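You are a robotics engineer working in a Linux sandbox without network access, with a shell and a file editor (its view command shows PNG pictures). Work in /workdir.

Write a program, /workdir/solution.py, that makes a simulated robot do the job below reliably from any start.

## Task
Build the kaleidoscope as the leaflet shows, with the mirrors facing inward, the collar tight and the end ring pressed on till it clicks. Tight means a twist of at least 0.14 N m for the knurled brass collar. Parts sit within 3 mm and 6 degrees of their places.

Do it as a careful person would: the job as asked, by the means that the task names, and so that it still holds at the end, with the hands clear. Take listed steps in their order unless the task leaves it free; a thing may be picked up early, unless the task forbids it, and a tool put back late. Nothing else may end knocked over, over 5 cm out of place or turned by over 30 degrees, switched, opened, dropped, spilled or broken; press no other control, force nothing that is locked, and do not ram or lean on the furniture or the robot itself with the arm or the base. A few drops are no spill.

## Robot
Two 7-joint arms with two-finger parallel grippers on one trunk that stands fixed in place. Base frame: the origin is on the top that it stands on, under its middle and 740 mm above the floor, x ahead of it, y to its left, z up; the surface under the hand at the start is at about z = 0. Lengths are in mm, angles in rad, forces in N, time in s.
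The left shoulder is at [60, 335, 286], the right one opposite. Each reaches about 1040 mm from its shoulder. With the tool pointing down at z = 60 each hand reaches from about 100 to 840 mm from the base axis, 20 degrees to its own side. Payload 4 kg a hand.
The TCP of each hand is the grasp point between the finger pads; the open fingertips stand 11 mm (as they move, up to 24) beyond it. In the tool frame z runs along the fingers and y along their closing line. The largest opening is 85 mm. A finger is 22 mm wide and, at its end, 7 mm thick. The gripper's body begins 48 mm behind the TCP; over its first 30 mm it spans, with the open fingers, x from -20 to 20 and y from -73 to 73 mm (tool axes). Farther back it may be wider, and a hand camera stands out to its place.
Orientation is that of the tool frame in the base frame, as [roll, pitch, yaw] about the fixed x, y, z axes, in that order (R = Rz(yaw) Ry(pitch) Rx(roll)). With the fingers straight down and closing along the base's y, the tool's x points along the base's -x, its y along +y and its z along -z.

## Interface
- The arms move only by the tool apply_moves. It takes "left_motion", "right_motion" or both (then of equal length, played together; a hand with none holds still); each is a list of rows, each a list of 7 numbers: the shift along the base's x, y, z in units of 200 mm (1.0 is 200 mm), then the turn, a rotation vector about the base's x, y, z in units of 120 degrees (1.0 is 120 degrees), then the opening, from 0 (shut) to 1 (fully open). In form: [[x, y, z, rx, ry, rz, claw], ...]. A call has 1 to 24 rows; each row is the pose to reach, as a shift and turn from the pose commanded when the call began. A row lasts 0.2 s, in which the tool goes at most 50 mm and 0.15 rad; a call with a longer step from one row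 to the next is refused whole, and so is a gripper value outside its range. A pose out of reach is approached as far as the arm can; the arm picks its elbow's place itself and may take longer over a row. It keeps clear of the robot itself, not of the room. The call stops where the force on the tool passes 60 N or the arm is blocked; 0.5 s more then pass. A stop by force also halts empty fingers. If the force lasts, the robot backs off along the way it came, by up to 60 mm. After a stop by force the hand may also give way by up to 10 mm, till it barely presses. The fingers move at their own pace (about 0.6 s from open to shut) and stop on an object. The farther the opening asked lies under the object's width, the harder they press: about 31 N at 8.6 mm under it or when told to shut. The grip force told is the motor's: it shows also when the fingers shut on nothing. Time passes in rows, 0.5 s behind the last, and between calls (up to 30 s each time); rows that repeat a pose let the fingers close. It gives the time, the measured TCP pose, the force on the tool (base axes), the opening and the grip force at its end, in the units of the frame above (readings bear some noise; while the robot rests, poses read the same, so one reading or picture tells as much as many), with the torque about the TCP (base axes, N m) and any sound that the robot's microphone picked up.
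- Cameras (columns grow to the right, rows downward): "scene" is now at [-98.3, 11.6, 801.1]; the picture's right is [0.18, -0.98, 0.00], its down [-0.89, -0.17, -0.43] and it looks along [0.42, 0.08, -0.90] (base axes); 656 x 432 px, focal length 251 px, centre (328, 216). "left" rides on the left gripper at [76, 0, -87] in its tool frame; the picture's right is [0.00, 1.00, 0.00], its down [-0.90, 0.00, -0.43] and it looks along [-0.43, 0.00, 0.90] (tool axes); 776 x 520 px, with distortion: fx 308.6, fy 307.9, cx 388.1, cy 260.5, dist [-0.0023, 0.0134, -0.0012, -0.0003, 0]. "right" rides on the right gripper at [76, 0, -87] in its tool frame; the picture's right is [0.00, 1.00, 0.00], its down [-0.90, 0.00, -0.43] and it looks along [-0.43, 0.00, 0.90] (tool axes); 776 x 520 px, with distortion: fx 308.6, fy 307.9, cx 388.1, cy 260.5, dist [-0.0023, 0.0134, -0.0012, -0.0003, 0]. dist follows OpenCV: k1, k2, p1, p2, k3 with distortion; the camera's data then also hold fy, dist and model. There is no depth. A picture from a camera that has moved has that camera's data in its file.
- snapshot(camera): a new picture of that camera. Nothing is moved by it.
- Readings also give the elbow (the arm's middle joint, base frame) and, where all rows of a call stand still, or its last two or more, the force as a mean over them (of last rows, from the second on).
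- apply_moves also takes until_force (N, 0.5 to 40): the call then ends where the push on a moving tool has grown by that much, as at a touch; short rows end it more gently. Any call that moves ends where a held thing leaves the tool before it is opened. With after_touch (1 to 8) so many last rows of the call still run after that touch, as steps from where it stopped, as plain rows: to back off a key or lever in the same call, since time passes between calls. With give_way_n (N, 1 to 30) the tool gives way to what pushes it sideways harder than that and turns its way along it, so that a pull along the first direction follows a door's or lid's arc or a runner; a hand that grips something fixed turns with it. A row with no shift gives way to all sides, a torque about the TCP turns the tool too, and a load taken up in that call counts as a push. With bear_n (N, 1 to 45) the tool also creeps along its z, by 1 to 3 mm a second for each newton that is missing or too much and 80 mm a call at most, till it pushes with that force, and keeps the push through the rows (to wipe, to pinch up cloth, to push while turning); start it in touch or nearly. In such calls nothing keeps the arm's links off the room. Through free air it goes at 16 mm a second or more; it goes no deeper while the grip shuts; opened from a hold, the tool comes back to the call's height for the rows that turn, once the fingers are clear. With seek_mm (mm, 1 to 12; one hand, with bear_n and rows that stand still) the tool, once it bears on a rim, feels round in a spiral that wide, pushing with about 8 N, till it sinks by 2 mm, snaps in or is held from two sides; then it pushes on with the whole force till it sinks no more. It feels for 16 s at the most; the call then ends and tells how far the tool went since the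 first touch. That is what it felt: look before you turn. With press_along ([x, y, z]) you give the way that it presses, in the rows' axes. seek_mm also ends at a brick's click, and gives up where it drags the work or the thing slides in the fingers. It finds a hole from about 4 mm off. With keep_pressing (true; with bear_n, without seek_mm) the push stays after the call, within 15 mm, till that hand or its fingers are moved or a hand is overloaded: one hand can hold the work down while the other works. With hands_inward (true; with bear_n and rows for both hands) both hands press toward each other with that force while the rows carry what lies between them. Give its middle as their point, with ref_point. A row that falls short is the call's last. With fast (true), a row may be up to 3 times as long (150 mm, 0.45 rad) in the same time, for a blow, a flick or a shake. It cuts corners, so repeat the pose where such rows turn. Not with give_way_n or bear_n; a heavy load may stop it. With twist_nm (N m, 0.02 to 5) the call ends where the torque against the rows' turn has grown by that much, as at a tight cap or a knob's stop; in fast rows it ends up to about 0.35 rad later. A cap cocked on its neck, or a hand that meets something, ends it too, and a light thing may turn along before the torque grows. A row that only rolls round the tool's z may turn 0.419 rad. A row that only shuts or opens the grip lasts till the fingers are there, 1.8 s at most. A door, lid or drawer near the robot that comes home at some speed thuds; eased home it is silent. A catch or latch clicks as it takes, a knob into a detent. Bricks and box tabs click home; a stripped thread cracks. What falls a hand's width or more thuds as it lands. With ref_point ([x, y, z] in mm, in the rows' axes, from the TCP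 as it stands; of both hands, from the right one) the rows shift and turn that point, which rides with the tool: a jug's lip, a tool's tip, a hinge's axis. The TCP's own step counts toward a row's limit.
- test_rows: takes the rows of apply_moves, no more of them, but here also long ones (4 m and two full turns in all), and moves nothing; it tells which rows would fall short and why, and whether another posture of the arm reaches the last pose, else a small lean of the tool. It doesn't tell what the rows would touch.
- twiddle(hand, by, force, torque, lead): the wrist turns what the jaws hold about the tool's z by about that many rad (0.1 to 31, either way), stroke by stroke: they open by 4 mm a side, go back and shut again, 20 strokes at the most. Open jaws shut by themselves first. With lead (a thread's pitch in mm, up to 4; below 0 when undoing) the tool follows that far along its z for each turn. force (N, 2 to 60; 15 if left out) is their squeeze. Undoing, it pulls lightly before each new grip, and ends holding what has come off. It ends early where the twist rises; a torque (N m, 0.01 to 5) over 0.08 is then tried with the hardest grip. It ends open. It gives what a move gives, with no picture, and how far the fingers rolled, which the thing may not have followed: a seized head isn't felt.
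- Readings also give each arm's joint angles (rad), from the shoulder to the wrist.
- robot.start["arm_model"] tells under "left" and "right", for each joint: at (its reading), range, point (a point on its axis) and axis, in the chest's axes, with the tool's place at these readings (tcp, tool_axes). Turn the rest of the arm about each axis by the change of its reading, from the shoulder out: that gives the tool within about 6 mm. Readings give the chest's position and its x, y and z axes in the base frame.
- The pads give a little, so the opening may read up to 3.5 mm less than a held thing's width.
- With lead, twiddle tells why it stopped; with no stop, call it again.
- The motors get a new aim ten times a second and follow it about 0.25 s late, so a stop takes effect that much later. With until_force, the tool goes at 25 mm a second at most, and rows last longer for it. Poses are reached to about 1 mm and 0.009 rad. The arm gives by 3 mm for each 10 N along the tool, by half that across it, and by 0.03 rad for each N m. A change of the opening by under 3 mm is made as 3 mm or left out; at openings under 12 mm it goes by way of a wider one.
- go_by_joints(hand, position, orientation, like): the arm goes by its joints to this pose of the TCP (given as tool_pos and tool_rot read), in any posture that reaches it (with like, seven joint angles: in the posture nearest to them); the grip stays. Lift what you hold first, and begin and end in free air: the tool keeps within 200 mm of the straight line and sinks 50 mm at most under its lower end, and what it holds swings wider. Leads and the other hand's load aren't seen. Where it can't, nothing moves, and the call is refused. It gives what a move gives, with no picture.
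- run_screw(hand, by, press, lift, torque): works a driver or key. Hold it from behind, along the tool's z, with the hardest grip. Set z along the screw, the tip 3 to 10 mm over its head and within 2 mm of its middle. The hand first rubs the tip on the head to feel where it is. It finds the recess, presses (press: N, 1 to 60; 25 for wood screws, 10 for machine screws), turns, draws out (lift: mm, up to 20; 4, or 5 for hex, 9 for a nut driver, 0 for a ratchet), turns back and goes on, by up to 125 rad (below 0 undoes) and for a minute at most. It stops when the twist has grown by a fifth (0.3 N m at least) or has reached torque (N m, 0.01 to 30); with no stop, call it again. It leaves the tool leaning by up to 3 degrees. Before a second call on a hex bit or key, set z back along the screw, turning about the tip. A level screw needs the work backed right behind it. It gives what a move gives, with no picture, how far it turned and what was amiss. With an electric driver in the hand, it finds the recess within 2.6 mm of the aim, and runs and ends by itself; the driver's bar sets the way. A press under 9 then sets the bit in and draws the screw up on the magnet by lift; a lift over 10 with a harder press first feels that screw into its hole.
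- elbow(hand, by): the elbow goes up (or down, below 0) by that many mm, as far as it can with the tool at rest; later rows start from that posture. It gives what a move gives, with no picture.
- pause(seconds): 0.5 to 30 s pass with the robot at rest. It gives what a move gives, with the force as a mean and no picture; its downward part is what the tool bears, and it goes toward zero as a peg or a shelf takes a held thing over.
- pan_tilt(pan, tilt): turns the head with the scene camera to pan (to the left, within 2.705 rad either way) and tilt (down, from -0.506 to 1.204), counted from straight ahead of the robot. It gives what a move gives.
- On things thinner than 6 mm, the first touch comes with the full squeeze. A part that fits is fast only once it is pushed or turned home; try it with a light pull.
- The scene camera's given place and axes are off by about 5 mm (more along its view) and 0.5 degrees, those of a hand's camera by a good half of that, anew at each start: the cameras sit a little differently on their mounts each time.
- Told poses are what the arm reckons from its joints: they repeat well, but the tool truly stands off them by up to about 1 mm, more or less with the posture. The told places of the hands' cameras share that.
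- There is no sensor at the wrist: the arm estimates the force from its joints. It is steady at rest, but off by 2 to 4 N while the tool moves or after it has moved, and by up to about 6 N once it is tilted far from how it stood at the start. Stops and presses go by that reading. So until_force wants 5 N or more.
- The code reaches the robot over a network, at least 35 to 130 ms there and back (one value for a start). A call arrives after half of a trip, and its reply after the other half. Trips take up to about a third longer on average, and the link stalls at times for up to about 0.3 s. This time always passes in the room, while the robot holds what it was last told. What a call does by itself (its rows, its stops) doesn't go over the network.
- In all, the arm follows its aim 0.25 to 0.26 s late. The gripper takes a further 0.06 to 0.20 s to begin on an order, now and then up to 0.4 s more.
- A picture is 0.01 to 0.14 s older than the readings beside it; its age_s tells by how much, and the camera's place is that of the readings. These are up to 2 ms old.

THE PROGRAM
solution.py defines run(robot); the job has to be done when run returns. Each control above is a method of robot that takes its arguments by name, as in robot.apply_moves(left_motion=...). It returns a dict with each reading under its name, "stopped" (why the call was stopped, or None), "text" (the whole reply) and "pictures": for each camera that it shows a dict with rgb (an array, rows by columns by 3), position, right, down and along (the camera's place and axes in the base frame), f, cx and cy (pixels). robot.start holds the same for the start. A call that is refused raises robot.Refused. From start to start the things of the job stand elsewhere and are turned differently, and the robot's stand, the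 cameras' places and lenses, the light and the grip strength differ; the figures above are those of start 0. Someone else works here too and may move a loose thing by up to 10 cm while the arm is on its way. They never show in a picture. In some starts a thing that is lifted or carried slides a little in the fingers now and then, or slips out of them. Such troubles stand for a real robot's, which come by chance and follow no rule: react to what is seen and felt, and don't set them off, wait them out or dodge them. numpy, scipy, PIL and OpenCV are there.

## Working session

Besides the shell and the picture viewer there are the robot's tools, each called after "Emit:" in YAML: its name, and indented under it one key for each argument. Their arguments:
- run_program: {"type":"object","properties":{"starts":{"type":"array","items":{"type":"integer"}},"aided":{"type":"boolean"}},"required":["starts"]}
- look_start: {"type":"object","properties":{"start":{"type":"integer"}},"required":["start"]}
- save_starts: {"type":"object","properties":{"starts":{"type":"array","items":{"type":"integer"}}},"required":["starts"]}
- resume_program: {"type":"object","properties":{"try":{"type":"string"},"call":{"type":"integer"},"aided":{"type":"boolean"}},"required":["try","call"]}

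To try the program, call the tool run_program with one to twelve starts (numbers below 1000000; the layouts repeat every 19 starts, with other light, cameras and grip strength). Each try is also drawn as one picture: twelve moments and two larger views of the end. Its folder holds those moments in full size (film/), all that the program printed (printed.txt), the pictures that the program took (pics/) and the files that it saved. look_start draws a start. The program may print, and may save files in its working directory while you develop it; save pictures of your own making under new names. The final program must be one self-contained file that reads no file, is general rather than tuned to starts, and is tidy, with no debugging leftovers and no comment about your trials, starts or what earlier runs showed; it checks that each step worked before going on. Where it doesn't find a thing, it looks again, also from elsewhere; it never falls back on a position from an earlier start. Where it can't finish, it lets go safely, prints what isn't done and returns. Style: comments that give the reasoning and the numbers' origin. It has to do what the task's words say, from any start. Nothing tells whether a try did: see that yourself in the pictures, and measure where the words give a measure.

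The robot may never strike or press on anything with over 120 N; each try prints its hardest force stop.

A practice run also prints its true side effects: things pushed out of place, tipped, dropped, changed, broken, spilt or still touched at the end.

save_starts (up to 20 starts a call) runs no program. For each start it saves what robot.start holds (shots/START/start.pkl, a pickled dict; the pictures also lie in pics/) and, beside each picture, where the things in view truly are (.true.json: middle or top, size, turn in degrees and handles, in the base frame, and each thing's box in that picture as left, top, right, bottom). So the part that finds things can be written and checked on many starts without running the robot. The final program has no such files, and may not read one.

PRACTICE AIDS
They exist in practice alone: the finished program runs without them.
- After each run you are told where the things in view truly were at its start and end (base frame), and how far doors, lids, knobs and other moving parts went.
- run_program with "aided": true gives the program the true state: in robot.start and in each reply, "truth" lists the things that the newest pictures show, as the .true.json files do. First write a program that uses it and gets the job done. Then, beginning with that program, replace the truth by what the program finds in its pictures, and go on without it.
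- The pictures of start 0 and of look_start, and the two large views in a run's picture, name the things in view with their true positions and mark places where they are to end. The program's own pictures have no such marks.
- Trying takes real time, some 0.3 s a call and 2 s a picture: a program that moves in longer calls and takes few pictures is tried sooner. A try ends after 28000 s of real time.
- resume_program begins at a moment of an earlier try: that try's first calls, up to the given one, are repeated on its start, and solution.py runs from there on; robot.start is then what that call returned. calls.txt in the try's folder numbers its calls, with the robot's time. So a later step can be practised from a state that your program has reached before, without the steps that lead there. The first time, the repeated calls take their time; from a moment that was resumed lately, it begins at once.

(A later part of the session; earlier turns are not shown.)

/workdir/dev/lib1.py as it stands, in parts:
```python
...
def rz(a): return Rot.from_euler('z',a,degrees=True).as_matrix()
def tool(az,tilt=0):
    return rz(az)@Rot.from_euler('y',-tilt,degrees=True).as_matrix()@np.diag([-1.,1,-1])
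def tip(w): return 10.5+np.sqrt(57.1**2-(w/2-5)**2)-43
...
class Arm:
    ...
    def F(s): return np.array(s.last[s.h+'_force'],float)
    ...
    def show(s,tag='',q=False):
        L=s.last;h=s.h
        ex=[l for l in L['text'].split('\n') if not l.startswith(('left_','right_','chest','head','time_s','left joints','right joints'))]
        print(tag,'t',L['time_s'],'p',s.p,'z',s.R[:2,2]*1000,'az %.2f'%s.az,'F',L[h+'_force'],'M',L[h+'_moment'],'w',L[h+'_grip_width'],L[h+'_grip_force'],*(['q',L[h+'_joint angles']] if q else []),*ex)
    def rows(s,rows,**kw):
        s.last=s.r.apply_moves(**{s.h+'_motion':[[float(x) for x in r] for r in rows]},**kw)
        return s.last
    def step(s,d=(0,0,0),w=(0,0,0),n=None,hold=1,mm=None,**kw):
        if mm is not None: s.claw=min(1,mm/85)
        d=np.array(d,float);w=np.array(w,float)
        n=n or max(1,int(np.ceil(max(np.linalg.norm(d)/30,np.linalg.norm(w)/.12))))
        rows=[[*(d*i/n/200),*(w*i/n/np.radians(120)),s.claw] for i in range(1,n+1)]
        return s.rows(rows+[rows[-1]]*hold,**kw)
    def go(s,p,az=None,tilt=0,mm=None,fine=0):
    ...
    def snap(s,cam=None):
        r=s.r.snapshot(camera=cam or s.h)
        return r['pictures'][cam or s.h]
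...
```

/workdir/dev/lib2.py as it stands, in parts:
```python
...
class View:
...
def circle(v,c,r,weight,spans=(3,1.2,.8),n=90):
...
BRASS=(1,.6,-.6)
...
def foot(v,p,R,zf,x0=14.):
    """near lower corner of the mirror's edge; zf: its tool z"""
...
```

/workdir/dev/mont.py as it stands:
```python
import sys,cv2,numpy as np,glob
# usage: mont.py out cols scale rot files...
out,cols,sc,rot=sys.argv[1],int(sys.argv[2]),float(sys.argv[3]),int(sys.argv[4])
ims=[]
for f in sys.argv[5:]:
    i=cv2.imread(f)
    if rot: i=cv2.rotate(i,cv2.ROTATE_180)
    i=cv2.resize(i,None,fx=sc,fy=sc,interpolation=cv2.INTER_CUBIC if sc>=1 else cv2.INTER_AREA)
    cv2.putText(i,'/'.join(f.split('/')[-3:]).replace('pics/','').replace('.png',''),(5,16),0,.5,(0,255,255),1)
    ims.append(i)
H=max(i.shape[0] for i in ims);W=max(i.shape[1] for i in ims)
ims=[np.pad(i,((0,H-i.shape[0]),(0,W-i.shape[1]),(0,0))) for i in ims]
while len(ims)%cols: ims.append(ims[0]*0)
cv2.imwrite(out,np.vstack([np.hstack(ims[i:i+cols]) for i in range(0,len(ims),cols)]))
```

Emit:
run_program:
  starts: [0]

```text
start 0: the program ran to its end; ended at 86 s after 58 calls; force stops 0; side effects: none; picture: runs/008_start0/film.png
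truly, at the start (base frame, mm): mirror strip middle [424.0, 403.0, 81.0], turned -135.0 degrees; mirror strip middle [378.0, 357.0, 81.0], turned -135.0 degrees; mirror strip middle [332.0, 311.0, 81.0], turned -135.0 degrees; clear round pane middle [180.0, 152.0, 40.0], turned -45.0 degrees; glass chip dish middle [113.0, 85.0, 28.0], turned -45.0 degrees; frosted round pane middle [244.0, 88.0, 40.0], turned -45.0 degrees; knurled brass collar middle [453.0, 283.0, 35.0], turned -45.0 degrees; red end ring middle [177.0, 21.0, 32.0], turned -45.0 degrees; kaleidoscope barrel middle [276.0, 219.0, 81.0], turned -135.0 degrees; kaleidoscope leaflet middle [534.0, 87.0, 133.0], turned -137.0 degrees
truly, at the end (base frame, mm): mirror strip middle [424.0, 403.0, 81.0], turned -135.0 degrees; mirror strip middle [378.0, 357.0, 81.0], turned -135.0 degrees; mirror strip middle [332.0, 311.0, 81.0], turned -135.0 degrees; clear round pane middle [180.0, 152.0, 40.0], turned -45.0 degrees; glass chip dish middle [113.0, 85.0, 28.0], turned -45.0 degrees; frosted round pane middle [244.0, 88.0, 40.0], turned -45.0 degrees; knurled brass collar middle [453.0, 283.0, 35.0], turned -45.0 degrees; red end ring middle [177.0, 21.0, 32.0], turned -45.0 degrees; kaleidoscope barrel middle [276.0, 219.0, 81.0], turned -135.0 degrees; kaleidoscope work board middle [301.0, 194.0, 24.0], turned -135.0 degrees; kaleidoscope leaflet middle [534.0, 87.0, 133.0], turned -137.0 degrees
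0 [275.71 218.8  275.24  -2.6   -2.21   0.15] [0.3  0.26 0.23 2.69 1.75 2.23]
1 [275.8  218.68 275.29  -1.73  -2.29  -0.6 ] [0.21 0.26 0.2  2.03 2.4  1.86]
2 [275.91 218.28 275.36  -3.34  -4.08  -1.28] [0.21 0.27 0.24 1.93 2.13 1.86]
3 [275.78 218.66 275.34  -4.45  -3.69  -0.68] [0.23 0.32 0.31 2.03 2.44 1.77]
```

```bash
cd /workdir; cat >> dev/lib1.py <<'E'
    def level(s,R,tol=.003,n=12):
        tot=np.zeros(3);offs=[]
        for i in range(n):
            e=Rot.from_matrix(R@s.R.T).as_rotvec()
            if np.abs(e).max()<tol: break
            offs.append(e+tot);want=np.mean(offs,0);d=np.where(abs(e)<tol,0,want-tot);tot=tot+d
            h=np.where(abs(e)<tol,0,RNG.choice([-1,1],3)*RNG.uniform(.012,.025,3))
            s.rows([[0,0,0,*(x/np.radians(120)),s.claw] for x in (d+h,d,d)])
        print('  level',i,e*1000)
    def settle(s,target,f=np.zeros(3),tol=(.3,.13,.6),n=25):
        tot=np.zeros(3);offs=[]
        for i in range(n):
            e=np.array(target)-s.p-s.R@f
            if (np.abs(s.R.T@e)<tol).all(): break
            offs.append(e+tot);want=np.mean(offs,0);d=want-tot
            h=RNG.choice([-1,1],3)*RNG.uniform(1.2,2.6,3);h[2]=abs(h[2])
            if abs(e[2])<tol[2]: d[2]=h[2]=0
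            tot=tot+d
            s.rows([[*(x/200),0,0,0,s.claw] for x in (d+h,d,d)])
        print('  settle',i,s.R.T@e)
RNG=np.random.default_rng(0)
E
cat dev/lib1.py dev/lib2.py > solution.py; cat >> solution.py <<'E'
def run(robot):
    A=Arm(robot,'left')
    yaw=-45
    W=lambda x,y,z:B+rz(yaw)@[x,y,z]
    m=np.array([-0.03,0.05,2.9,-2.16e-3,-1.5e-3,-2.63e-3]);C=np.array([276.33,219.,142.13]);r=21.33
    B=np.array([*C[:2],0]);top=C[2]
    for k,(my,beta) in enumerate(((105,300),(170,60),(235,180))):
        A.go([*A.p[:2],max(220,A.p[2])]);A.go(W(-25,my,200),yaw+270,mm=25)
        pz=top-14+tip(3)
        A.go(W(-25,my,pz),yaw+270);A.level(tool(yaw+270));A.settle(W(-25,my,pz),tol=(.5,.4,.6))
        A.step(mm=0,hold=3);A.show('grip')
        zf=A.p[2]-(top-122)
        A.step([0,0,40],n=8);A.go(W(-25,my,290),yaw+270)
        az=yaw+270+beta;e=rz(yaw+beta)@[1,0,0]
        p=C+11.3*e+[0,0,zf+2]
        A.go(p+[0,0,12],az);A.level(tool(az));A.go(p,az)
        def see():
            v=View(A.snap(),m)
            c,rr,ok,_=circle(v,C,r,BRASS)
            f,sl,wd=foot(v,A.p,A.R,zf)
            print('servo',c,'%.2f'%ok,'foot',f,'err tool',A.R.T@(c+11.3*e-A.p-A.R@(f-[14,0,0])))
            return c,f-[14,0,0]
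        c,f=see()
        if k==0:
          for off in ((0,0),(0,.3),(0,-.3),(0,.55),(0,-.55),(.6,0),(-.6,0),(1,0),(-1,0),(0,0),(0,0),(0,0)):
            A.settle(c+11.3*e+[0,0,1.5]+A.R@[*off,0],f)
            z0=A.p[2]
            A.step([0,0,-5],n=10,hold=0,until_force=5);A.show('in %s'%(off,))
            print('     ',A.R.T@(A.p+A.R@f-c-11.3*e))
            ok=not A.last['stopped']
            A.step([0,0,z0-A.p[2]+1]);c,f=see()
          for i in range(8):
            A.settle(c+11.3*e+[0,0,1.5],f);z0=A.p[2]
            A.step([0,0,-5],n=10,hold=0,until_force=5);A.show('in')
            if not A.last['stopped']: break
            A.step([0,0,z0-A.p[2]+1])
          else: return
        elif k==1:
            A.settle(c+11.3*e+[0,0,1.5]+A.R@[.8,.8,0],f,tol=(.4,.4,.6))
            A.step(n=2,hold=0,bear_n=8,seek_mm=2);A.show('seek');A.snap()
            if A.p[2]-zf>top-3: return
        else:
            ex=tool(az)[:,0]
            corner=f+[14,0,0]
            def put(al,ac,z,t,n=3):
                R=tool(az,t);q=c+ex*al+e*(11.3+ac)+[0,0,z]-R@corner
                A.step(q-A.p,Rot.from_matrix(R@A.R.T).as_rotvec(),n=n);A.show('put')
            put(10,-1.2,3,10);put(10,-1.2,-1.9,10);A.snap();put(10,1.1,-1.9,10);put(15,1.1,-1.9,10);A.snap();put(15,1.1,-1.9,5);put(15,.8,-1.9,0);A.snap()
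            A.step([0,0,-5],n=10,hold=0,until_force=5);A.show('in')
            if A.last['stopped']: return
            put(14,0,-8,0)
        A.step([0,0,-(A.p[2]-tip(3)-top-12)],n=20,hold=0,until_force=6);A.show('deep');A.snap()
        A.step(mm=14,hold=2);A.show('open');A.snap()
        A.step([0,0,30]);A.step(mm=60,hold=2);A.snap()
    A.go(W(0,0,185)+rz(A.az)@[60,0,0],A.az,mm=85);A.snap()
    A.go(W(0,0,185)+rz(A.az)@[-30,0,0],A.az,mm=85);A.snap()
E
```

```text
(no output)
```

Emit:
run_program:
  starts: [0]

```text
start 0: the program ran to its end; ended at 235 s after 172 calls; force stops 0; side effects: none; picture: runs/009_start0/film.png
truly, at the start (base frame, mm): mirror strip middle [424.0, 403.0, 81.0], turned -135.0 degrees; mirror strip middle [378.0, 357.0, 81.0], turned -135.0 degrees; mirror strip middle [332.0, 311.0, 81.0], turned -135.0 degrees; clear round pane middle [180.0, 152.0, 40.0], turned -45.0 degrees; glass chip dish middle [113.0, 85.0, 28.0], turned -45.0 degrees; frosted round pane middle [244.0, 88.0, 40.0], turned -45.0 degrees; knurled brass collar middle [453.0, 283.0, 35.0], turned -45.0 degrees; red end ring middle [177.0, 21.0, 32.0], turned -45.0 degrees; kaleidoscope barrel middle [276.0, 219.0, 81.0], turned -135.0 degrees; kaleidoscope leaflet middle [534.0, 87.0, 133.0], turned -137.0 degrees
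truly, at the end (base frame, mm): mirror strip middle [268.0, 228.0, 93.0], turned 45.0 degrees; mirror strip middle [287.0, 222.0, 93.0], turned -75.0 degrees; mirror strip middle [273.0, 208.0, 93.0], turned 165.0 degrees; clear round pane middle [180.0, 152.0, 40.0], turned -45.0 degrees; glass chip dish middle [113.0, 85.0, 28.0], turned -45.0 degrees; frosted round pane middle [244.0, 88.0, 40.0], turned -45.0 degrees; knurled brass collar middle [453.0, 283.0, 35.0], turned -45.0 degrees; red end ring middle [177.0, 21.0, 32.0], turned -45.0 degrees; kaleidoscope barrel middle [276.0, 219.0, 81.0], turned -135.0 degrees; kaleidoscope work board middle [301.0, 194.0, 24.0], turned -135.0 degrees; kaleidoscope leaflet middle [534.0, 87.0, 133.0], turned -137.0 degrees
 [ 14.14  -0.34 132.87] err tool [ 0.11 -0.08  2.1 ]
  settle 3 [-0.11 -0.12  0.2 ]
in t 123.9 p [273.  207.7 271.7] z [0.41 1.54] az -195.01 F [0.8, -1.4, 0.9] M [0.39, 0.07, -0.2] w 2.6 26.4
deep t 128.5 p [273.6 207.4 179. ] z [0.41 1.54] az -195.01 F [1.9, -1.2, 1.1] M [0.25, 0.13, -0.08] w 2.6 25.5
open t 130.0 p [273.5 207.5 178.7] z [0.41 1.54] az -195.01 F [1.6, -1.1, 1.4] M [0.22, 0.11, -0.08] w 13.9 0.0
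  level 3 [-1.83 -0.42  0.4 ]
  settle 2 [-0.32 -0.02  0.28]
grip t 145.6 p [379.1 357.1 152.9] z [-0.42  1.83] az -135.08 F [1.4, -0.3, -0.7] M [0.25, -0.06, -0.03] w 2.6 25.8
  level 3 [-0.41  1.54  1.6 ]
servo [276.12 219.   142.13] 0.86 foot [ 13.01   0.22 132.77] err tool [ 1.03 -0.48  1.8 ]
  settle 2 [ 0.17  0.38 -0.2 ]
seek t 171.9 p [286.9 223.1 196.4] z [0.13 1.07] az -74.69 F [0.1, -1.6, 2.3] M [0.35, -0.02, -0.01] w 2.6 25.7
deep t 176.6 p [287.  223.  178.7] z [0.13 1.07] az -74.69 F [0.2, -0.6, 0.9] M [0.2, 0.1, 0.13] w 2.6 25.7
open t 178.1 p [287.  223.  178.7] z [0.13 1.07] az -74.69 F [0.2, -0.3, 1.2] M [0.15, 0.09, 0.12] w 13.9 0.2
  level 4 [-1.13 -1.13  1.4 ]
  settle 2 [ 0.05 -0.16  0.48]
grip t 195.0 p [424.8 402.7 153. ] z [-1.12  1.13] az -135.08 F [-0.4, -0.2, -0.2] M [0.2, -0.04, -0.06] w 2.6 26.0
  level 3 [ 2.54  2.54 -1.19]
servo [276.47 218.9  142.13] 0.83 foot [ 13.87  -0.86 132.87] err tool [ 0.54 -0.04  2.  ]
put t 211.4 p [255.3 212.9 278.2] z [121.9  121.55] az 44.79 F [1.5, -0.4, -0.6] M [0.17, 0.22, 0.12] w 2.6 26.0
put t 212.8 p [255.3 213.2 273.3] z [121.9  121.55] az 44.79 F [-1.1, -1.1, 0.2] M [0.21, -0.28, 0.02] w 2.6 26.0
put t 214.3 p [253.3 214.3 273.1] z [120.8  122.64] az 45.30 F [1.4, -0.8, -0.1] M [0.27, -0.05, -0.03] w 2.6 25.8
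put t 215.8 p [249.8 211.4 274. ] z [123.06 120.37] az 44.88 F [1.1, -0.8, -0.8] M [0.28, 0.02, -0.07] w 2.6 26.3
put t 217.3 p [258.6 219.  274. ] z [66.61 59.11] az 45.15 F [-1.2, -3.0, -0.4] M [0.41, -0.23, -0.09] w 2.6 25.5
put t 218.7 p [266.  227.1 273.3] z [-1.13  3.95] az 45.01 F [-1.4, -2.4, 0.8] M [0.28, -0.45, -0.08] w 2.6 25.3
in t 221.4 p [266.7 227.  267.5] z [-1.13  3.95] az 45.01 F [0.3, -2.2, 0.3] M [0.34, -0.12, 0.02] w 2.6 26.1
put t 222.8 p [267.1 227.5 267.6] z [-1.13  3.95] az 45.01 F [1.0, -2.0, 0.5] M [0.4, -0.12, -0.01] w 2.6 25.9
deep t 227.5 p [267.3 227.4 178.1] z [-2.54  5.37] az 45.01 F [2.9, -1.6, 1.2] M [0.24, 0.25, 0.12] w 2.6 25.5
open t 229.0 p [267.4 227.4 178.3] z [-1.13  3.95] az 45.01 F [2.2, -1.2, 1.9] M [0.26, 0.24, 0.11] w 13.9 0.1
```

```bash
cd /workdir; cat runs/009*/printed.txt | sed 's/(left hand).*asked.*//' | cut -c1-260
```

```text
  level 0 [0.42 0.42 0.4 ]
  settle 0 [-0.27 -0.02  0.28]
grip t 8.6 p [333.  311.1 153. ] z [-1.13  1.13] az -135.02 F [1.4, -1.4, -0.3] M [0.44, 0.01, 0.01] w 2.6 25.8
  level 5 [-1.54  0.41  0.2 ]
servo [276.39 219.19 142.13] 0.96 foot [ 14.2   -0.39 132.87] err tool [0.46 1.29 2.1 ]
  settle 2 [ 0.   -0.04  0.3 ]
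in (0, 0) t 27.3 p [273.4 207.2 271.5] z [0.41 1.54] az -195.01 F [1.3, -2.3, -0.8] M [0.47, 0.17, -0.06] w 2.6 25.7
      [0.41 0.45 3.5 ]
servo [276.28 219.22 142.13] 0.94 foot [ 13.97  -0.27 132.87] err tool [-0.15 -0.4   3.  ]
  settle 1 [ 0.05  0.02 -0.2 ]
in (0, 0.3) t 32.3 p [273.3 207.5 271.4] z [0.41 1.54] az -195.01 F [-0.3, -1.2, 0.6] M [0.29, -0.12, -0.09] w 2.6 25.5
      [0.12 0.31 3.6 ]
servo [276.23 219.31 142.13] 0.94 foot [ 14.09  -0.58 132.87] err tool [0.02 0.04 2.6 ]
  settle 12 [ 0.    0.06 -0.4 ]
in (0, -0.3) t 50.2 p [273.2 208.1 275. ] z [-1.52  2.06] az -195.01 F [-0.8, -0.8, 1.7] M [0.28, -0.17, 0.05] w 2.6 25.6 stopped in row 8 
      [-0.2  -0.48 -0.  ]
servo [276.51 219.25 142.13] 0.96 foot [ 14.2   -0.38 132.87] err tool [0.09 0.16 1.9 ]
  settle 2 [0.13 0.08 0.4 ]
in (0, 0.55) t 56.4 p [272.9 207.5 272. ] z [0.41 1.54] az -195.01 F [-0.1, -0.4, 0.3] M [0.13, -0.07, -0.18] w 2.6 25.8
      [-0.25  0.41  3.  ]
servo [276.43 219.32 142.13] 0.94 foot [ 14.15  -0.72 132.87] err tool [ 0.37 -0.24  2.6 ]
  settle 3 [-0.13  0.06  0.  ]
in (0, -0.55) t 63.8 p [273.5 208.1 271.5] z [0.41 1.54] az -195.01 F [-0.6, -1.1, 0.2] M [0.31, -0.24, 0.09] w 2.6 25.7
      [ 0.22 -0.63  3.5 ]
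servo [276.34 218.93 142.13] 0.96 foot [ 14.17  -0.26 132.87] err tool [0.06 0.51 2.6 ]
  settle 6 [-0.2   0.01  0.5 ]
in (0.6, 0) t 74.8 p [273.8 207.5 271.9] z [0.41 1.54] az -195.01 F [0.4, -1.7, 0.6] M [0.29, -0.04, -0.01] w 2.6 25.7
      [ 0.68 -0.07  3.1 ]
servo [276.47 219.28 142.13] 0.93 foot [ 14.17  -0.48 132.87] err tool [-0.35 -0.14  2.9 ]
  settle 1 [ 0.12 -0.02  0.2 ]
in (-0.6, 0) t 79.8 p [272.5 207.8 271.8] z [0.41 1.54] az -195.01 F [0.0, -1.1, 0.6] M [0.19, -0.13, 0.09] w 2.6 25.9
      [-0.69  0.12  3.2 ]
servo [276.36 218.87 142.13] 0.93 foot [ 14.36  -0.03 132.87] err tool [ 0.72 -0.11  2.  ]
  settle 3 [-0.    0.04  0.3 ]
in (1, 0) t 87.3 p [274.2 207.5 274.9] z [0.41 1.54] az -195.01 F [1.1, 0.5, 0.7] M [0.12, -0.08, 0.0] w 2.6 26.3 stopped in row 10 
      [1.22 0.   0.1 ]
servo [276.23 219.27 142.13] 0.96 foot [ 13.68  -0.24 132.87] err tool [-0.84 -0.02  2.9 ]
  settle 5 [-0.16  0.05  0.5 ]
in (-1, 0) t 96.8 p [272.5 207.8 274.8] z [-1.52  2.06] az -195.01 F [-0.5, -1.2, 0.6] M [0.3, -0.04, -0.03] w 2.6 25.8 stopped in row 8 
      [-1.22  0.29  0.2 ]
servo [276.35 219.03 142.13] 0.90 foot [ 14.12  -0.11 132.87] err tool [0.36 0.08 2.9 ]
  settle 4 [ 0.02 -0.04  0.5 ]
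in (0, 0) t 105.4 p [273.  207.8 272.2] z [0.41 1.54] az -195.01 F [0.6, -1.0, 0.3] M [0.11, -0.05, 0.03] w 2.6 25.6
      [-0.21  0.09  2.8 ]
servo [276.45 219.22 142.13] 0.96 foot [ 14.25  -0.24 132.87] err tool [0.3 0.1 2.2]
  settle 2 [-0.16  0.08 -0.5 ]
in (0, 0) t 111.5 p [273.7 207.8 271.3] z [0.41 1.54] az -195.01 F [0.0, -1.0, -0.4] M [0.24, -0.06, 0.0] w 2.6 25.9
      [ 0.55 -0.01  3.7 ]
servo [276.42 219.17 142.13] 0.94 foot [ 14.06  -0.44 132.87] err tool [-0.15 -0.01  2.1 ]
  settle 1 [0.24 0.06 0.  ]
in (0, 0) t 116.5 p [273.2 207.6 271.5] z [-1.52  2.06] az -195.01 F [0.3, -1.4, 1.9] M [0.24, -0.04, -0.15] w 2.6 25.9
      [-0.31  0.07  3.5 ]
servo [276.44 219.16 142.13] 0.93 foot [ 14.14  -0.34 132.87] err tool [ 0.11 -0.08  2.1 ]
  settle 3 [-0.11 -0.12  0.2 ]
in t 123.9 p [273.  207.7 271.7] z [0.41 1.54] az -195.01 F [0.8, -1.4, 0.9] M [0.39, 0.07, -0.2] w 2.6 26.4
deep t 128.5 p [273.6 207.4 179. ] z [0.41 1.54] az -195.01 F [1.9, -1.2, 1.1] M [0.25, 0.13, -0.08] w 2.6 25.5
open t 130.0 p [273.5 207.5 178.7] z [0.41 1.54] az -195.01 F [1.6, -1.1, 1.4] M [0.22, 0.11, -0.08] w 13.9 0.0
  level 3 [-1.83 -0.42  0.4 ]
  settle 2 [-0.32 -0.02  0.28]
grip t 145.6 p [379.1 357.1 152.9] z [-0.42  1.83] az -135.08 F [1.4, -0.3, -0.7] M [0.25, -0.06, -0.03] w 2.6 25.8
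  level 3 [-0.41  1.54  1.6 ]
servo [276.12 219.   142.13] 0.86 foot [ 13.01   0.22 132.77] err tool [ 1.03 -0.48  1.8 ]
  settle 2 [ 0.17  0.38 -0.2 ]
seek t 171.9 p [286.9 223.1 196.4] z [0.13 1.07] az -74.69 F [0.1, -1.6, 2.3] M [0.35, -0.02, -0.01] w 2.6 25.7
deep t 176.6 p [287.  223.  178.7] z [0.13 1.07] az -74.69 F [0.2, -0.6, 0.9] M [0.2, 0.1, 0.13] w 2.6 25.7
open t 178.1 p [287.  223.  178.7] z [0.13 1.07] az -74.69 F [0.2, -0.3, 1.2] M [0.15, 0.09, 0.12] w 13.9 0.2
  level 4 [-1.13 -1.13  1.4 ]
  settle 2 [ 0.05 -0.16  0.48]
grip t 195.0 p [424.8 402.7 153. ] z [-1.12  1.13] az -135.08 F [-0.4, -0.2, -0.2] M [0.2, -0.04, -0.06] w 2.6 26.0
  level 3 [ 2.54  2.54 -1.19]
servo [276.47 218.9  142.13] 0.83 foot [ 13.87  -0.86 132.87] err tool [ 0.54 -0.04  2.  ]
put t 211.4 p [255.3 212.9 278.2] z [121.9  121.55] az 44.79 F [1.5, -0.4, -0.6] M [0.17, 0.22, 0.12] w 2.6 26.0
put t 212.8 p [255.3 213.2 273.3] z [121.9  121.55] az 44.79 F [-1.1, -1.1, 0.2] M [0.21, -0.28, 0.02] w 2.6 26.0
put t 214.3 p [253.3 214.3 273.1] z [120.8  122.64] az 45.30 F [1.4, -0.8, -0.1] M [0.27, -0.05, -0.03] w 2.6 25.8
put t 215.8 p [249.8 211.4 274. ] z [123.06 120.37] az 44.88 F [1.1, -0.8, -0.8] M [0.28, 0.02, -0.07] w 2.6 26.3
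put t 217.3 p [258.6 219.  274. ] z [66.61 59.11] az 45.15 F [-1.2, -3.0, -0.4] M [0.41, -0.23, -0.09] w 2.6 25.5
put t 218.7 p [266.  227.1 273.3] z [-1.13  3.95] az 45.01 F [-1.4, -2.4, 0.8] M [0.28, -0.45, -0.08] w 2.6 25.3
in t 221.4 p [266.7 227.  267.5] z [-1.13  3.95] az 45.01 F [0.3, -2.2, 0.3] M [0.34, -0.12, 0.02] w 2.6 26.1
put t 222.8 p [267.1 227.5 267.6] z [-1.13  3.95] az 45.01 F [1.0, -2.0, 0.5] M [0.4, -0.12, -0.01] w 2.6 25.9
deep t 227.5 p [267.3 227.4 178.1] z [-2.54  5.37] az 45.01 F [2.9, -1.6, 1.2] M [0.24, 0.25, 0.12] w 2.6 25.5
open t 229.0 p [267.4 227.4 178.3] z [-1.13  3.95] az 45.01 F [2.2, -1.2, 1.9] M [0.26, 0.24, 0.11] w 13.9 0.1
```

```bash
cd /workdir; cat dev/lib1.py dev/lib2.py > solution.py; cat >> solution.py <<'E'
def run(robot):
    A=Arm(robot,'left')
    yaw=-45
    W=lambda x,y,z:B+rz(yaw)@[x,y,z]
    m=np.array([-0.03,0.05,2.9,-2.16e-3,-1.5e-3,-2.63e-3]);C=np.array([276.33,219.,142.13]);r=21.33
    B=np.array([*C[:2],0]);top=C[2]
    az=yaw+270
    A.go(W(0,0,220),az);A.go(W(80,170,220),az)
    A.go(W(80,170,90)+rz(az)@[76,0,0],az,mm=85);v=View(A.snap(),m)
    c,rr,ok,_=circle(v,W(80,170,44),16,BRASS,spans=(5,2,1));print(c,rr,ok,W(80,170,44))
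    A.go(W(80,170,90),az);v=View(A.snap(),m)
    for z in (42,44,46): print(circle(v,[*c[:2],z],16,BRASS,spans=(5,2,1))[:3])
    c=W(80,170,0)
    p=c+[0,0,26+tip(56)]
    A.go(p,az,mm=75);A.level(tool(az));A.settle(p,tol=(.4,.5,.6));A.snap()
    A.step(mm=0,hold=2);A.show('grip');A.snap()
    zb=A.p[2]-20
    A.go([*A.p[:2],220],az);A.snap()
    A.go(W(0,0,top+zb+25)+rz(az)@[60,0,0],az);A.snap()
    A.go(W(0,0,top+zb+16),az);A.level(tool(az));A.settle(W(0,0,top+zb+16),tol=(.3,.3,.6));A.snap()
    A.step([0,0,-34],n=24,hold=0,until_force=5);A.show('down');print('bottom',A.p[2]-zb);A.snap()
    A.step(mm=66,hold=2);A.show('open');A.snap()
E
```

```text
(no output)
```

Emit:
resume_program:
  try: "009_start0"
  call: 172

```text
start 0: the program ran to its end; ended at 271 s after 30 calls; force stops 0; side effects: none; picture: runs/010_start0/film.png
truly, at the start (base frame, mm): mirror strip middle [424.0, 403.0, 81.0], turned -135.0 degrees; mirror strip middle [378.0, 357.0, 81.0], turned -135.0 degrees; mirror strip middle [332.0, 311.0, 81.0], turned -135.0 degrees; clear round pane middle [180.0, 152.0, 40.0], turned -45.0 degrees; glass chip dish middle [113.0, 85.0, 28.0], turned -45.0 degrees; frosted round pane middle [244.0, 88.0, 40.0], turned -45.0 degrees; knurled brass collar middle [453.0, 283.0, 35.0], turned -45.0 degrees; red end ring middle [177.0, 21.0, 32.0], turned -45.0 degrees; kaleidoscope barrel middle [276.0, 219.0, 81.0], turned -135.0 degrees; kaleidoscope leaflet middle [534.0, 87.0, 133.0], turned -137.0 degrees
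truly, at the end (base frame, mm): mirror strip middle [268.0, 227.0, 93.0], turned 45.0 degrees; mirror strip middle [287.0, 222.0, 93.0], turned -75.0 degrees; mirror strip middle [273.0, 208.0, 93.0], turned 165.0 degrees; clear round pane middle [180.0, 152.0, 40.0], turned -45.0 degrees; glass chip dish middle [113.0, 85.0, 28.0], turned -45.0 degrees; frosted round pane middle [244.0, 88.0, 40.0], turned -45.0 degrees; knurled brass collar middle [276.0, 219.0, 154.0], turned -45.0 degrees; red end ring middle [177.0, 21.0, 32.0], turned -45.0 degrees; kaleidoscope barrel middle [276.0, 219.0, 81.0], turned -135.0 degrees; kaleidoscope work board middle [301.0, 194.0, 24.0], turned -135.0 degrees; kaleidoscope leaflet middle [534.0, 87.0, 133.0], turned -137.0 degrees
[452.97 282.62  44.  ] 16.551795744724544 1.0 [453.11 282.64  44.  ]
(array([452.81, 282.59,  42.  ]), np.float64(16.80913598175143), np.float64(0.9888888888888889))
(array([453.63, 283.39,  44.  ]), np.float64(16.552983975127937), np.float64(1.0))
(array([454.46, 284.19,  46.  ]), np.float64(16.29809496952482), np.float64(1.0))
  level 2 [-1.    1.83 -1.6 ]
  settle 3 [-0.18  0.05 -0.26]
grip t 255.2 p [453.7 282.4  45.5] z [ 3.96 -1.11] az -134.79 F [0.4, -1.8, 0.0] M [0.14, -0.02, 0.06] w 56.1 30.8
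  level 3 [-1.13 -1.12  2.4 ]
  settle 1 [ 0.02 -0.26 -0.53]
down t 269.4 p [275.9 219.2 165.5] z [-1.12  1.13] az -135.14 F [-0.5, -0.5, 2.2] M [0.17, -0.02, 0.1] w 56.1 31.3 stopped in row 14 (left hand): the force on the tool changed by as much as was asked; the commanded pose now lies on the row's line, as far along as the tool got
bottom 140.0
open t 270.9 p [275.9 219.2 165.4] z [-1.12  1.13] az -135.14 F [0.0, -0.4, 1.9] M [0.15, 0.0, 0.09] w 66.3 0.2
```

```bash
cd /workdir; ls runs; ls runs/010*/pics/*.png; F=($(ls runs/010*/pics/*_left.png | tail -n 9)); python3 dev/mont.py pics/a.png 3 .85 1 ${F[@]}
```

```text
002_start0
003_start0
004_start0
005_start0
006_start0
007_start0
008_start0
009_start0
010_start0
runs/010_start0/pics/204_left.png
runs/010_start0/pics/210_left.png
runs/010_start0/pics/212_left.png
runs/010_start0/pics/219_left.png
runs/010_start0/pics/222_left.png
runs/010_start0/pics/224_left.png
runs/010_start0/pics/226_left.png
runs/010_start0/pics/232_left.png
runs/010_start0/pics/235_left.png
runs/010_start0/pics/237_left.png
```

View /workdir/pics/a.png

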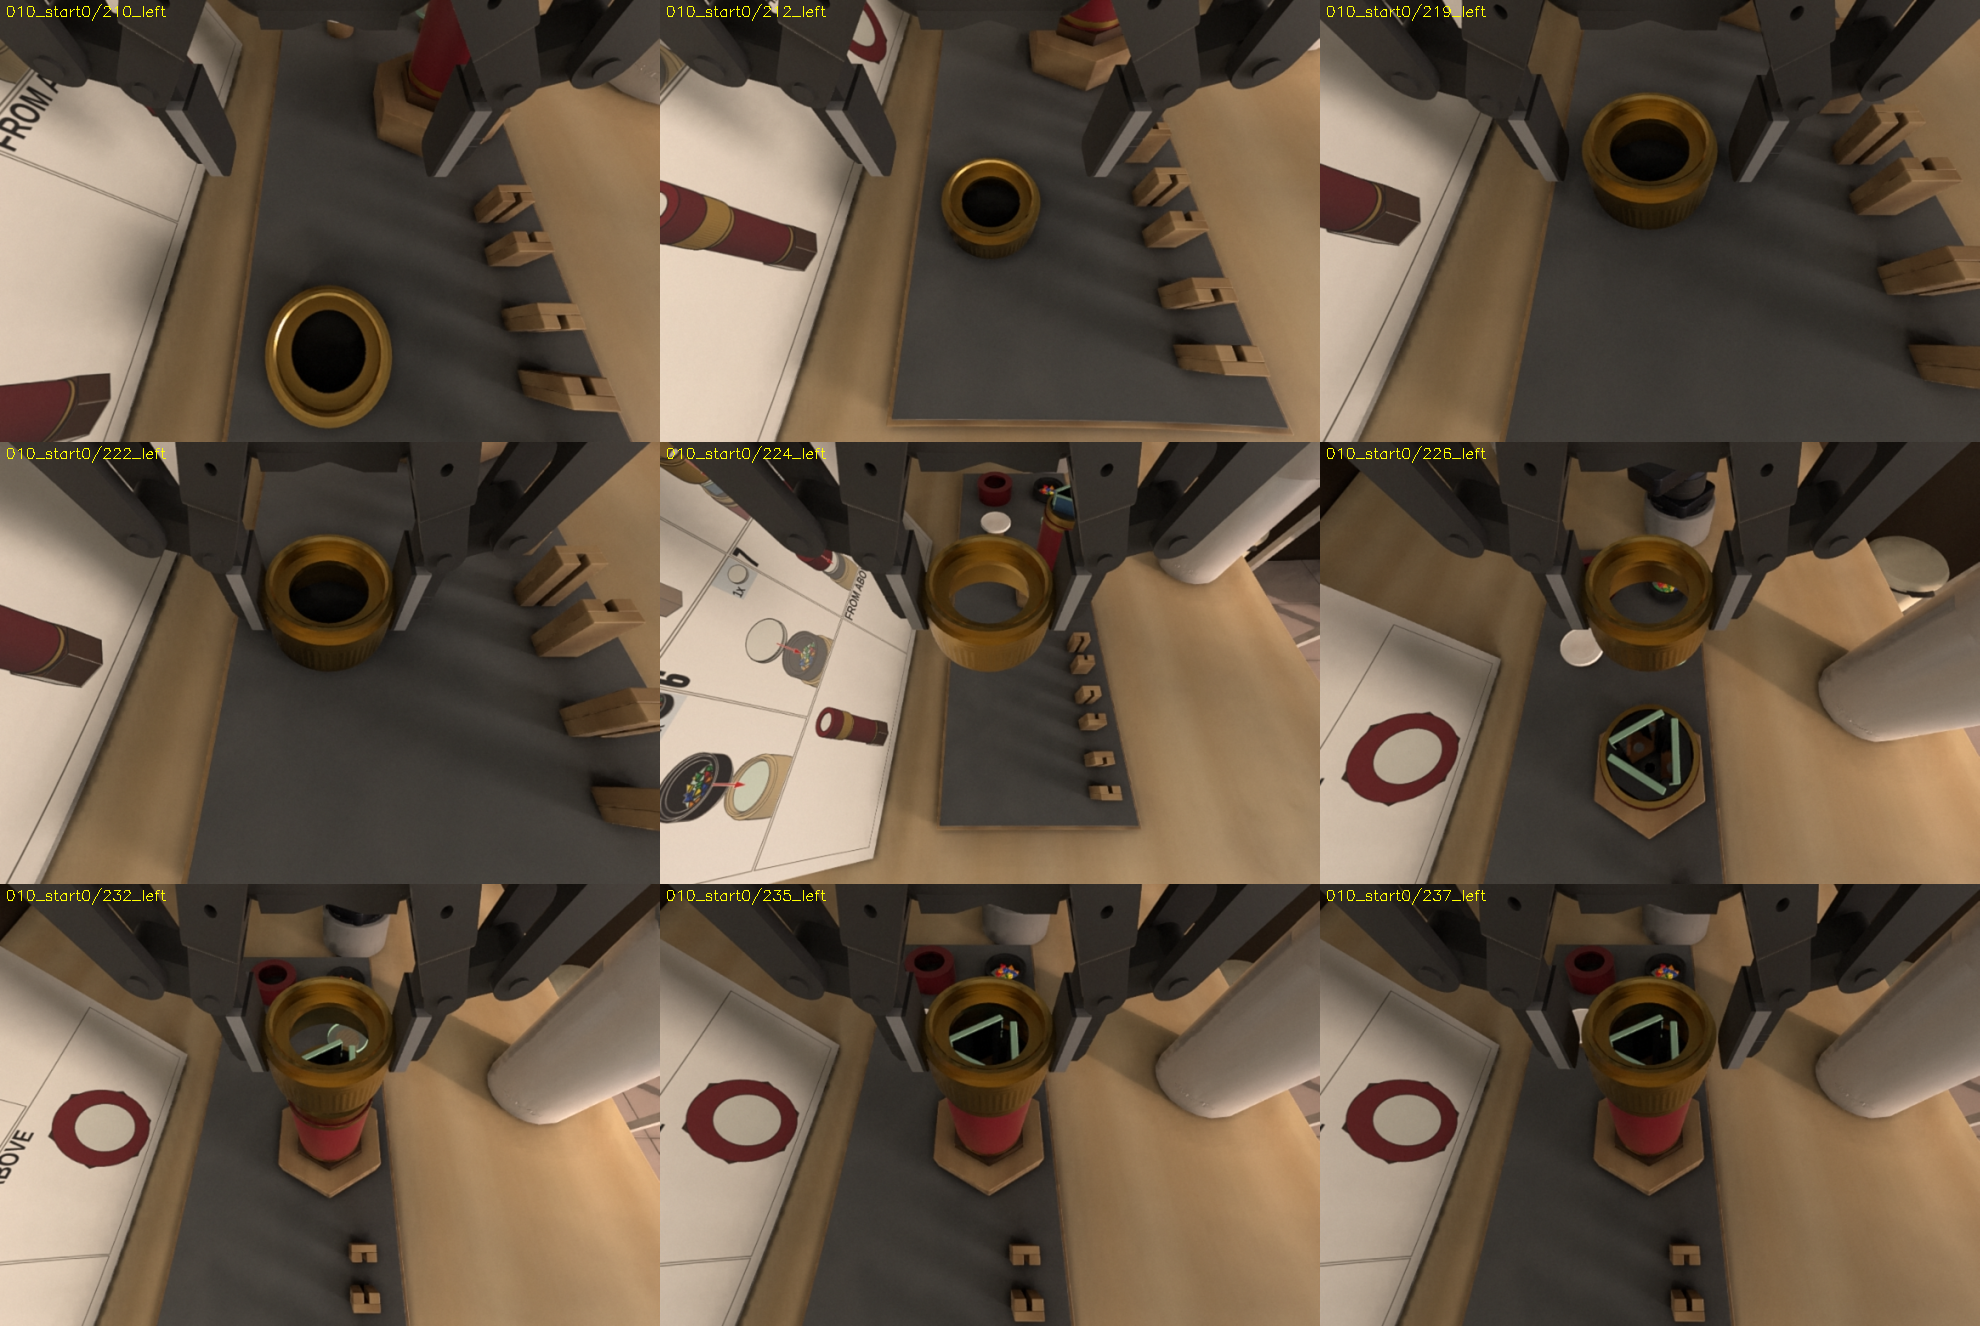

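```bash
cd /workdir; cat dev/lib1.py dev/lib2.py > solution.py; cat >> solution.py <<'E'
def run(robot):
    A=Arm(robot,'left')
    yaw=-45
    W=lambda x,y,z:B+rz(yaw)@[x,y,z]
    m=np.array([-0.03,0.05,2.9,-2.16e-3,-1.5e-3,-2.63e-3]);C=np.array([276.33,219.,142.13]);r=21.33
    B=np.array([*C[:2],0]);top=C[2]
    for st in range(5):
        A.go(W(0,0,A.p[2]),yaw+330,mm=68);A.level(tool(yaw+330));A.settle(W(0,0,A.p[2]),tol=(.4,.4,1))
        A.step(mm=0,hold=1);A.show('grip')
        for i in range(8):
            A.step(w=[0,0,-np.radians(30)],n=4,hold=0,bear_n=4,twist_nm=.25);A.show('turn')
            if A.last['stopped']: break
        stop=A.last['stopped']
        A.last=robot.pause(seconds=1);A.show('pause')
        A.step(mm=68,hold=1);A.show('open')
        if stop: break
    A.snap()
E
```

```text
(no output)
```

Emit:
resume_program:
  try: "010_start0"
  call: 202

```text
start 0: the program ran to its end; ended at 349 s after 46 calls; force stops 0; side effects: none; picture: runs/011_start0/film.png
truly, at the start (base frame, mm): mirror strip middle [424.0, 403.0, 81.0], turned -135.0 degrees; mirror strip middle [378.0, 357.0, 81.0], turned -135.0 degrees; mirror strip middle [332.0, 311.0, 81.0], turned -135.0 degrees; clear round pane middle [180.0, 152.0, 40.0], turned -45.0 degrees; glass chip dish middle [113.0, 85.0, 28.0], turned -45.0 degrees; frosted round pane middle [244.0, 88.0, 40.0], turned -45.0 degrees; knurled brass collar middle [453.0, 283.0, 35.0], turned -45.0 degrees; red end ring middle [177.0, 21.0, 32.0], turned -45.0 degrees; kaleidoscope barrel middle [276.0, 219.0, 81.0], turned -135.0 degrees; kaleidoscope leaflet middle [534.0, 87.0, 133.0], turned -137.0 degrees
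truly, at the end (base frame, mm): mirror strip middle [268.0, 228.0, 93.0], turned 44.0 degrees; mirror strip middle [287.0, 222.0, 93.0], turned -76.0 degrees; mirror strip middle [273.0, 208.0, 93.0], turned 164.0 degrees; clear round pane middle [180.0, 152.0, 40.0], turned -45.0 degrees; glass chip dish middle [113.0, 85.0, 28.0], turned -45.0 degrees; frosted round pane middle [244.0, 88.0, 40.0], turned -45.0 degrees; knurled brass collar middle [276.0, 219.0, 152.0], turned -33.0 degrees; red end ring middle [177.0, 21.0, 32.0], turned -45.0 degrees; kaleidoscope barrel middle [276.0, 219.0, 81.0], turned -136.0 degrees; kaleidoscope work board middle [301.0, 194.0, 24.0], turned -135.0 degrees; kaleidoscope leaflet middle [534.0, 87.0, 133.0], turned -137.0 degrees
 0.9, 5.9] M [0.11, 0.07, 0.03] w 55.4 30.3
turn t 303.4 p [276.  218.8 162.5] z [-0.29  0.29] az -134.62 F [-0.1, -0.3, 5.2] M [0.27, 0.19, 0.11] w 55.4 30.7
turn t 305.2 p [276.2 219.  162.3] z [ 2.35 -1.01] az -164.70 F [-1.2, -0.4, 4.5] M [0.12, 0.08, -0.13] w 55.4 30.7
turn t 307.4 p [275.8 218.8 162.3] z [ 4.43 -2.81] az -194.73 F [-0.6, 0.2, 4.6] M [0.21, 0.07, 0.05] w 55.4 31.1
turn t 308.9 p [275.8 218.9 162.1] z [ 3.14 -2.52] az -224.58 F [0.1, -1.1, 0.8] M [0.2, 0.19, 0.06] w 55.4 31.2
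turn t 310.3 p [276.1 219.  162. ] z [-1.01 -2.35] az -254.66 F [-0.7, -1.7, 4.4] M [0.24, 0.1, -0.12] w 55.1 30.3
turn t 312.1 p [276.  218.7 161.8] z [-1.54  0.4 ] az 75.61 F [-0.3, -0.1, 2.7] M [0.45, 0.05, -0.09] w 55.1 30.8
turn t 313.9 p [276.1 218.8 161.5] z [-1.83 -1.  ] az 45.30 F [-1.9, -0.3, 4.4] M [0.27, -0.23, 0.1] w 55.1 31.0
pause t 315.5 p [276.1 218.9 161.5] z [-1.83 -1.  ] az 45.30 F [-2.1, -0.8, 4.3] M [0.27, -0.21, 0.1] w 55.1 30.5
open t 316.7 p [276.2 218.9 160.5] z [-1.83 -1.  ] az 45.30 F [-0.2, -1.3, 1.1] M [0.36, -0.16, -0.09] w 68.0 0.1
  level 3 [-2.86  2.95 -0.4 ]
  settle 3 [-0.12 -0.31  0.2 ]
grip t 333.9 p [276.1 219.1 160.3] z [2.95 2.86] az -74.98 F [-1.0, -0.7, 0.7] M [0.34, -0.22, -0.18] w 56.1 30.4
turn t 335.7 p [276.1 219.  160.2] z [ 3.47 -0.94] az -105.17 F [-2.5, -1.3, 5.3] M [0.17, -0.19, 0.01] w 56.1 31.0
turn t 337.1 p [276.  219.1 159.9] z [ 3.25 -4.66] az -134.97 F [-2.1, -0.4, 4.6] M [0.11, 0.01, -0.01] w 56.1 30.9
turn t 338.6 p [275.8 218.9 159.8] z [ 0.92 -3.47] az -165.10 F [-2.3, 0.7, 4.9] M [0.23, -0.24, -0.12] w 56.1 31.3
turn t 340.1 p [276.  219.2 159.7] z [-3.63 -5.86] az -194.90 F [-1.7, -1.5, 5.2] M [0.3, 0.04, 0.1] w 56.1 30.7
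turn t 341.5 p [275.8 219.2 159.5] z [-3.96 -3.95] az -225.03 F [-0.4, 0.5, 5.0] M [0.2, -0.09, -0.02] w 56.1 30.7
turn t 343.3 p [276.  219.3 159.3] z [-2.71 -3.82] az -255.17 F [-1.3, -1.1, 5.9] M [0.37, 0.2, 0.07] w 56.1 31.2
turn t 344.7 p [276.3 219.3 159.2] z [-6.18 -1.44] az 74.86 F [-2.6, -1.5, 3.8] M [0.24, 0.03, -0.17] w 56.1 31.1
turn t 346.2 p [276.3 219.3 159.1] z [-4.7   3.03] az 57.22 F [-0.6, -1.3, 0.6] M [0.3, -0.11, 0.01] w 56.1 30.8 stopped in row 3 (left hand): the torque grew by the amount asked; the commanded pose is now the measured one
pause t 347.8 p [276.2 219.2 159.1] z [-3.02  1.94] az 57.33 F [-0.4, -1.3, 0.2] M [0.29, -0.11, 0.0] w 56.1 30.7
open t 349.0 p [276.2 219.2 159.1] z [-3.02  1.94] az 57.33 F [0.3, -1.2, 0.3] M [0.29, -0.08, 0.02] w 68.3 0.1
```

```bash
cd /workdir; tail -3 runs/010*/calls.txt; cat runs/011*/printed.txt | cut -c1-260 | head -40
```

```text
200 269.5 s snapshot
201 270.9 s apply_moves
202 271.1 s snapshot
  level 0 [-2.34  1.02  1.6 ]
  settle 0 [ 0.14 -0.14  0.  ]
grip t 275.1 p [276.2 218.9 164.9] z [1.03 2.34] az -75.21 F [-0.2, -1.0, 0.4] M [0.16, -0.11, 0.02] w 55.4 30.8
turn t 276.5 p [276.2 218.9 164.8] z [ 1.54 -0.41] az -104.77 F [-1.1, -0.8, 6.7] M [0.4, 0.04, 0.1] w 55.4 30.6
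turn t 277.9 p [275.9 219.  164.8] z [2.54 0.28] az -135.08 F [-2.5, -1.6, 3.0] M [0.31, -0.33, -0.01] w 55.4 30.9
turn t 279.4 p [275.8 219.1 164.7] z [ 0.93 -3.47] az -164.99 F [-1.1, -1.6, 4.2] M [0.43, -0.17, 0.03] w 55.4 30.6
turn t 280.8 p [275.7 219.1 164.5] z [ 3.46 -2.57] az -194.90 F [-1.3, -1.1, 4.8] M [0.35, 0.11, 0.07] w 55.4 30.6
turn t 282.2 p [275.9 219.4 164.4] z [-1.84 -6.07] az -225.09 F [-1.6, -1.7, 4.5] M [0.41, -0.09, 0.07] w 55.4 30.7
turn t 283.6 p [275.8 219.3 164.3] z [-0.27 -5.24] az -255.29 F [-1.3, -0.6, 3.9] M [0.26, 0.08, -0.09] w 55.4 30.9
turn t 285.0 p [276.4 219.3 164. ] z [-6.43 -2.43] az 75.09 F [-1.8, -1.4, 4.6] M [0.35, 0.05, 0.03] w 55.4 30.5
turn t 286.4 p [276.3 219.1 163.9] z [-5.37 -0.28] az 44.90 F [-0.9, 0.0, 3.6] M [0.33, 0.04, -0.01] w 55.4 30.7
pause t 288.0 p [276.4 219.2 163.9] z [-4.66  0.43] az 44.84 F [-0.8, 0.0, 3.7] M [0.33, 0.04, -0.01] w 55.4 30.7
open t 289.6 p [276.4 219.2 163.9] z [-4.66  0.45] az 44.61 F [0.4, -1.2, 0.3] M [0.32, -0.06, 0.02] w 68.0 0.1
  level 1 [-0.55 -1.8  -1.41]
  settle 0 [ 0.19 -0.33  0.  ]
grip t 300.6 p [276.2 219.1 162.8] z [-2.07  1.5 ] az -74.52 F [-1.4, -2.2, 1.5] M [0.3, -0.06, -0.01] w 55.4 30.7
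turn t 302.0 p [276.1 218.6 162.6] z [-0.79  3.3 ] az -104.60 F [-1.4, 0.9, 5.9] M [0.11, 0.07, 0.03] w 55.4 30.3
turn t 303.4 p [276.  218.8 162.5] z [-0.29  0.29] az -134.62 F [-0.1, -0.3, 5.2] M [0.27, 0.19, 0.11] w 55.4 30.7
turn t 305.2 p [276.2 219.  162.3] z [ 2.35 -1.01] az -164.70 F [-1.2, -0.4, 4.5] M [0.12, 0.08, -0.13] w 55.4 30.7
turn t 307.4 p [275.8 218.8 162.3] z [ 4.43 -2.81] az -194.73 F [-0.6, 0.2, 4.6] M [0.21, 0.07, 0.05] w 55.4 31.1
turn t 308.9 p [275.8 218.9 162.1] z [ 3.14 -2.52] az -224.58 F [0.1, -1.1, 0.8] M [0.2, 0.19, 0.06] w 55.4 31.2
turn t 310.3 p [276.1 219.  162. ] z [-1.01 -2.35] az -254.66 F [-0.7, -1.7, 4.4] M [0.24, 0.1, -0.12] w 55.1 30.3
turn t 312.1 p [276.  218.7 161.8] z [-1.54  0.4 ] az 75.61 F [-0.3, -0.1, 2.7] M [0.45, 0.05, -0.09] w 55.1 30.8
turn t 313.9 p [276.1 218.8 161.5] z [-1.83 -1.  ] az 45.30 F [-1.9, -0.3, 4.4] M [0.27, -0.23, 0.1] w 55.1 31.0
pause t 315.5 p [276.1 218.9 161.5] z [-1.83 -1.  ] az 45.30 F [-2.1, -0.8, 4.3] M [0.27, -0.21, 0.1] w 55.1 30.5
open t 316.7 p [276.2 218.9 160.5] z [-1.83 -1.  ] az 45.30 F [-0.2, -1.3, 1.1] M [0.36, -0.16, -0.09] w 68.0 0.1
  level 3 [-2.86  2.95 -0.4 ]
  settle 3 [-0.12 -0.31  0.2 ]
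grip t 333.9 p [276.1 219.1 160.3] z [2.95 2.86] az -74.98 F [-1.0, -0.7, 0.7] M [0.34, -0.22, -0.18] w 56.1 30.4
turn t 335.7 p [276.1 219.  160.2] z [ 3.47 -0.94] az -105.17 F [-2.5, -1.3, 5.3] M [0.17, -0.19, 0.01] w 56.1 31.0
turn t 337.1 p [276.  219.1 159.9] z [ 3.25 -4.66] az -134.97 F [-2.1, -0.4, 4.6] M [0.11, 0.01, -0.01] w 56.1 30.9
turn t 338.6 p [275.8 218.9 159.8] z [ 0.92 -3.47] az -165.10 F [-2.3, 0.7, 4.9] M [0.23, -0.24, -0.12] w 56.1 31.3
turn t 340.1 p [276.  219.2 159.7] z [-3.63 -5.86] az -194.90 F [-1.7, -1.5, 5.2] M [0.3, 0.04, 0.1] w 56.1 30.7
turn t 341.5 p [275.8 219.2 159.5] z [-3.96 -3.95] az -225.03 F [-0.4, 0.5, 5.0] M [0.2, -0.09, -0.02] w 56.1 30.7
turn t 343.3 p [276.  219.3 159.3] z [-2.71 -3.82] az -255.17 F [-1.3, -1.1, 5.9] M [0.37, 0.2, 0.07] w 56.1 31.2
turn t 344.7 p [276.3 219.3 159.2] z [-6.18 -1.44] az 74.86 F [-2.6, -1.5, 3.8] M [0.24, 0.03, -0.17] w 56.1 31.1
turn t 346.2 p [276.3 219.3 159.1] z [-4.7   3.03] az 57.22 F [-0.6, -1.3, 0.6] M [0.3, -0.11, 0.01] w 56.1 30.8 stopped in row 3 (left hand): the torque grew by the amount asked; the commanded pose is now the measured one
pause t 347.8 p [276.2 219.2 159.1] z [-3.02  1.94] az 57.33 F [-0.4, -1.3, 0.2] M [0.29, -0.11, 0.0] w 56.1 30.7
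open t 349.0 p [276.2 219.2 159.1] z [-3.02  1.94] az 57.33 F [0.3, -1.2, 0.3] M [0.29, -0.08, 0.02] w 68.3 0.1
```

```bash
cd /workdir; cat dev/lib1.py dev/lib2.py > solution.py; cat >> solution.py <<'E'
def run(robot):
    A=Arm(robot,'left')
    yaw=-45
    W=lambda x,y,z:B+rz(yaw)@[x,y,z]
    B=np.array([276.33,219.,0])
    A.go(W(0,0,A.p[2]),yaw+270,mm=68);A.level(tool(yaw+270));A.settle(W(0,0,A.p[2]),tol=(.4,.4,1))
    A.step(mm=0,hold=1);A.snap();a0=A.az
    for i in range(30):
        A.step(w=[0,0,-np.radians(1.5)],n=1,hold=2)
        print('%.1f %.2f %.1f |'%((a0-A.az+180)%360-180,A.last['left_moment'][2],A.F[2]),end=' ')
        if 'crack' in A.last['text'] or 'sound' in A.last['text']: A.show('SOUND')
    A.show('end');A.snap()
    A.step(mm=68,hold=1);A.show('open');A.snap()
E
```

```text
(no output)
```

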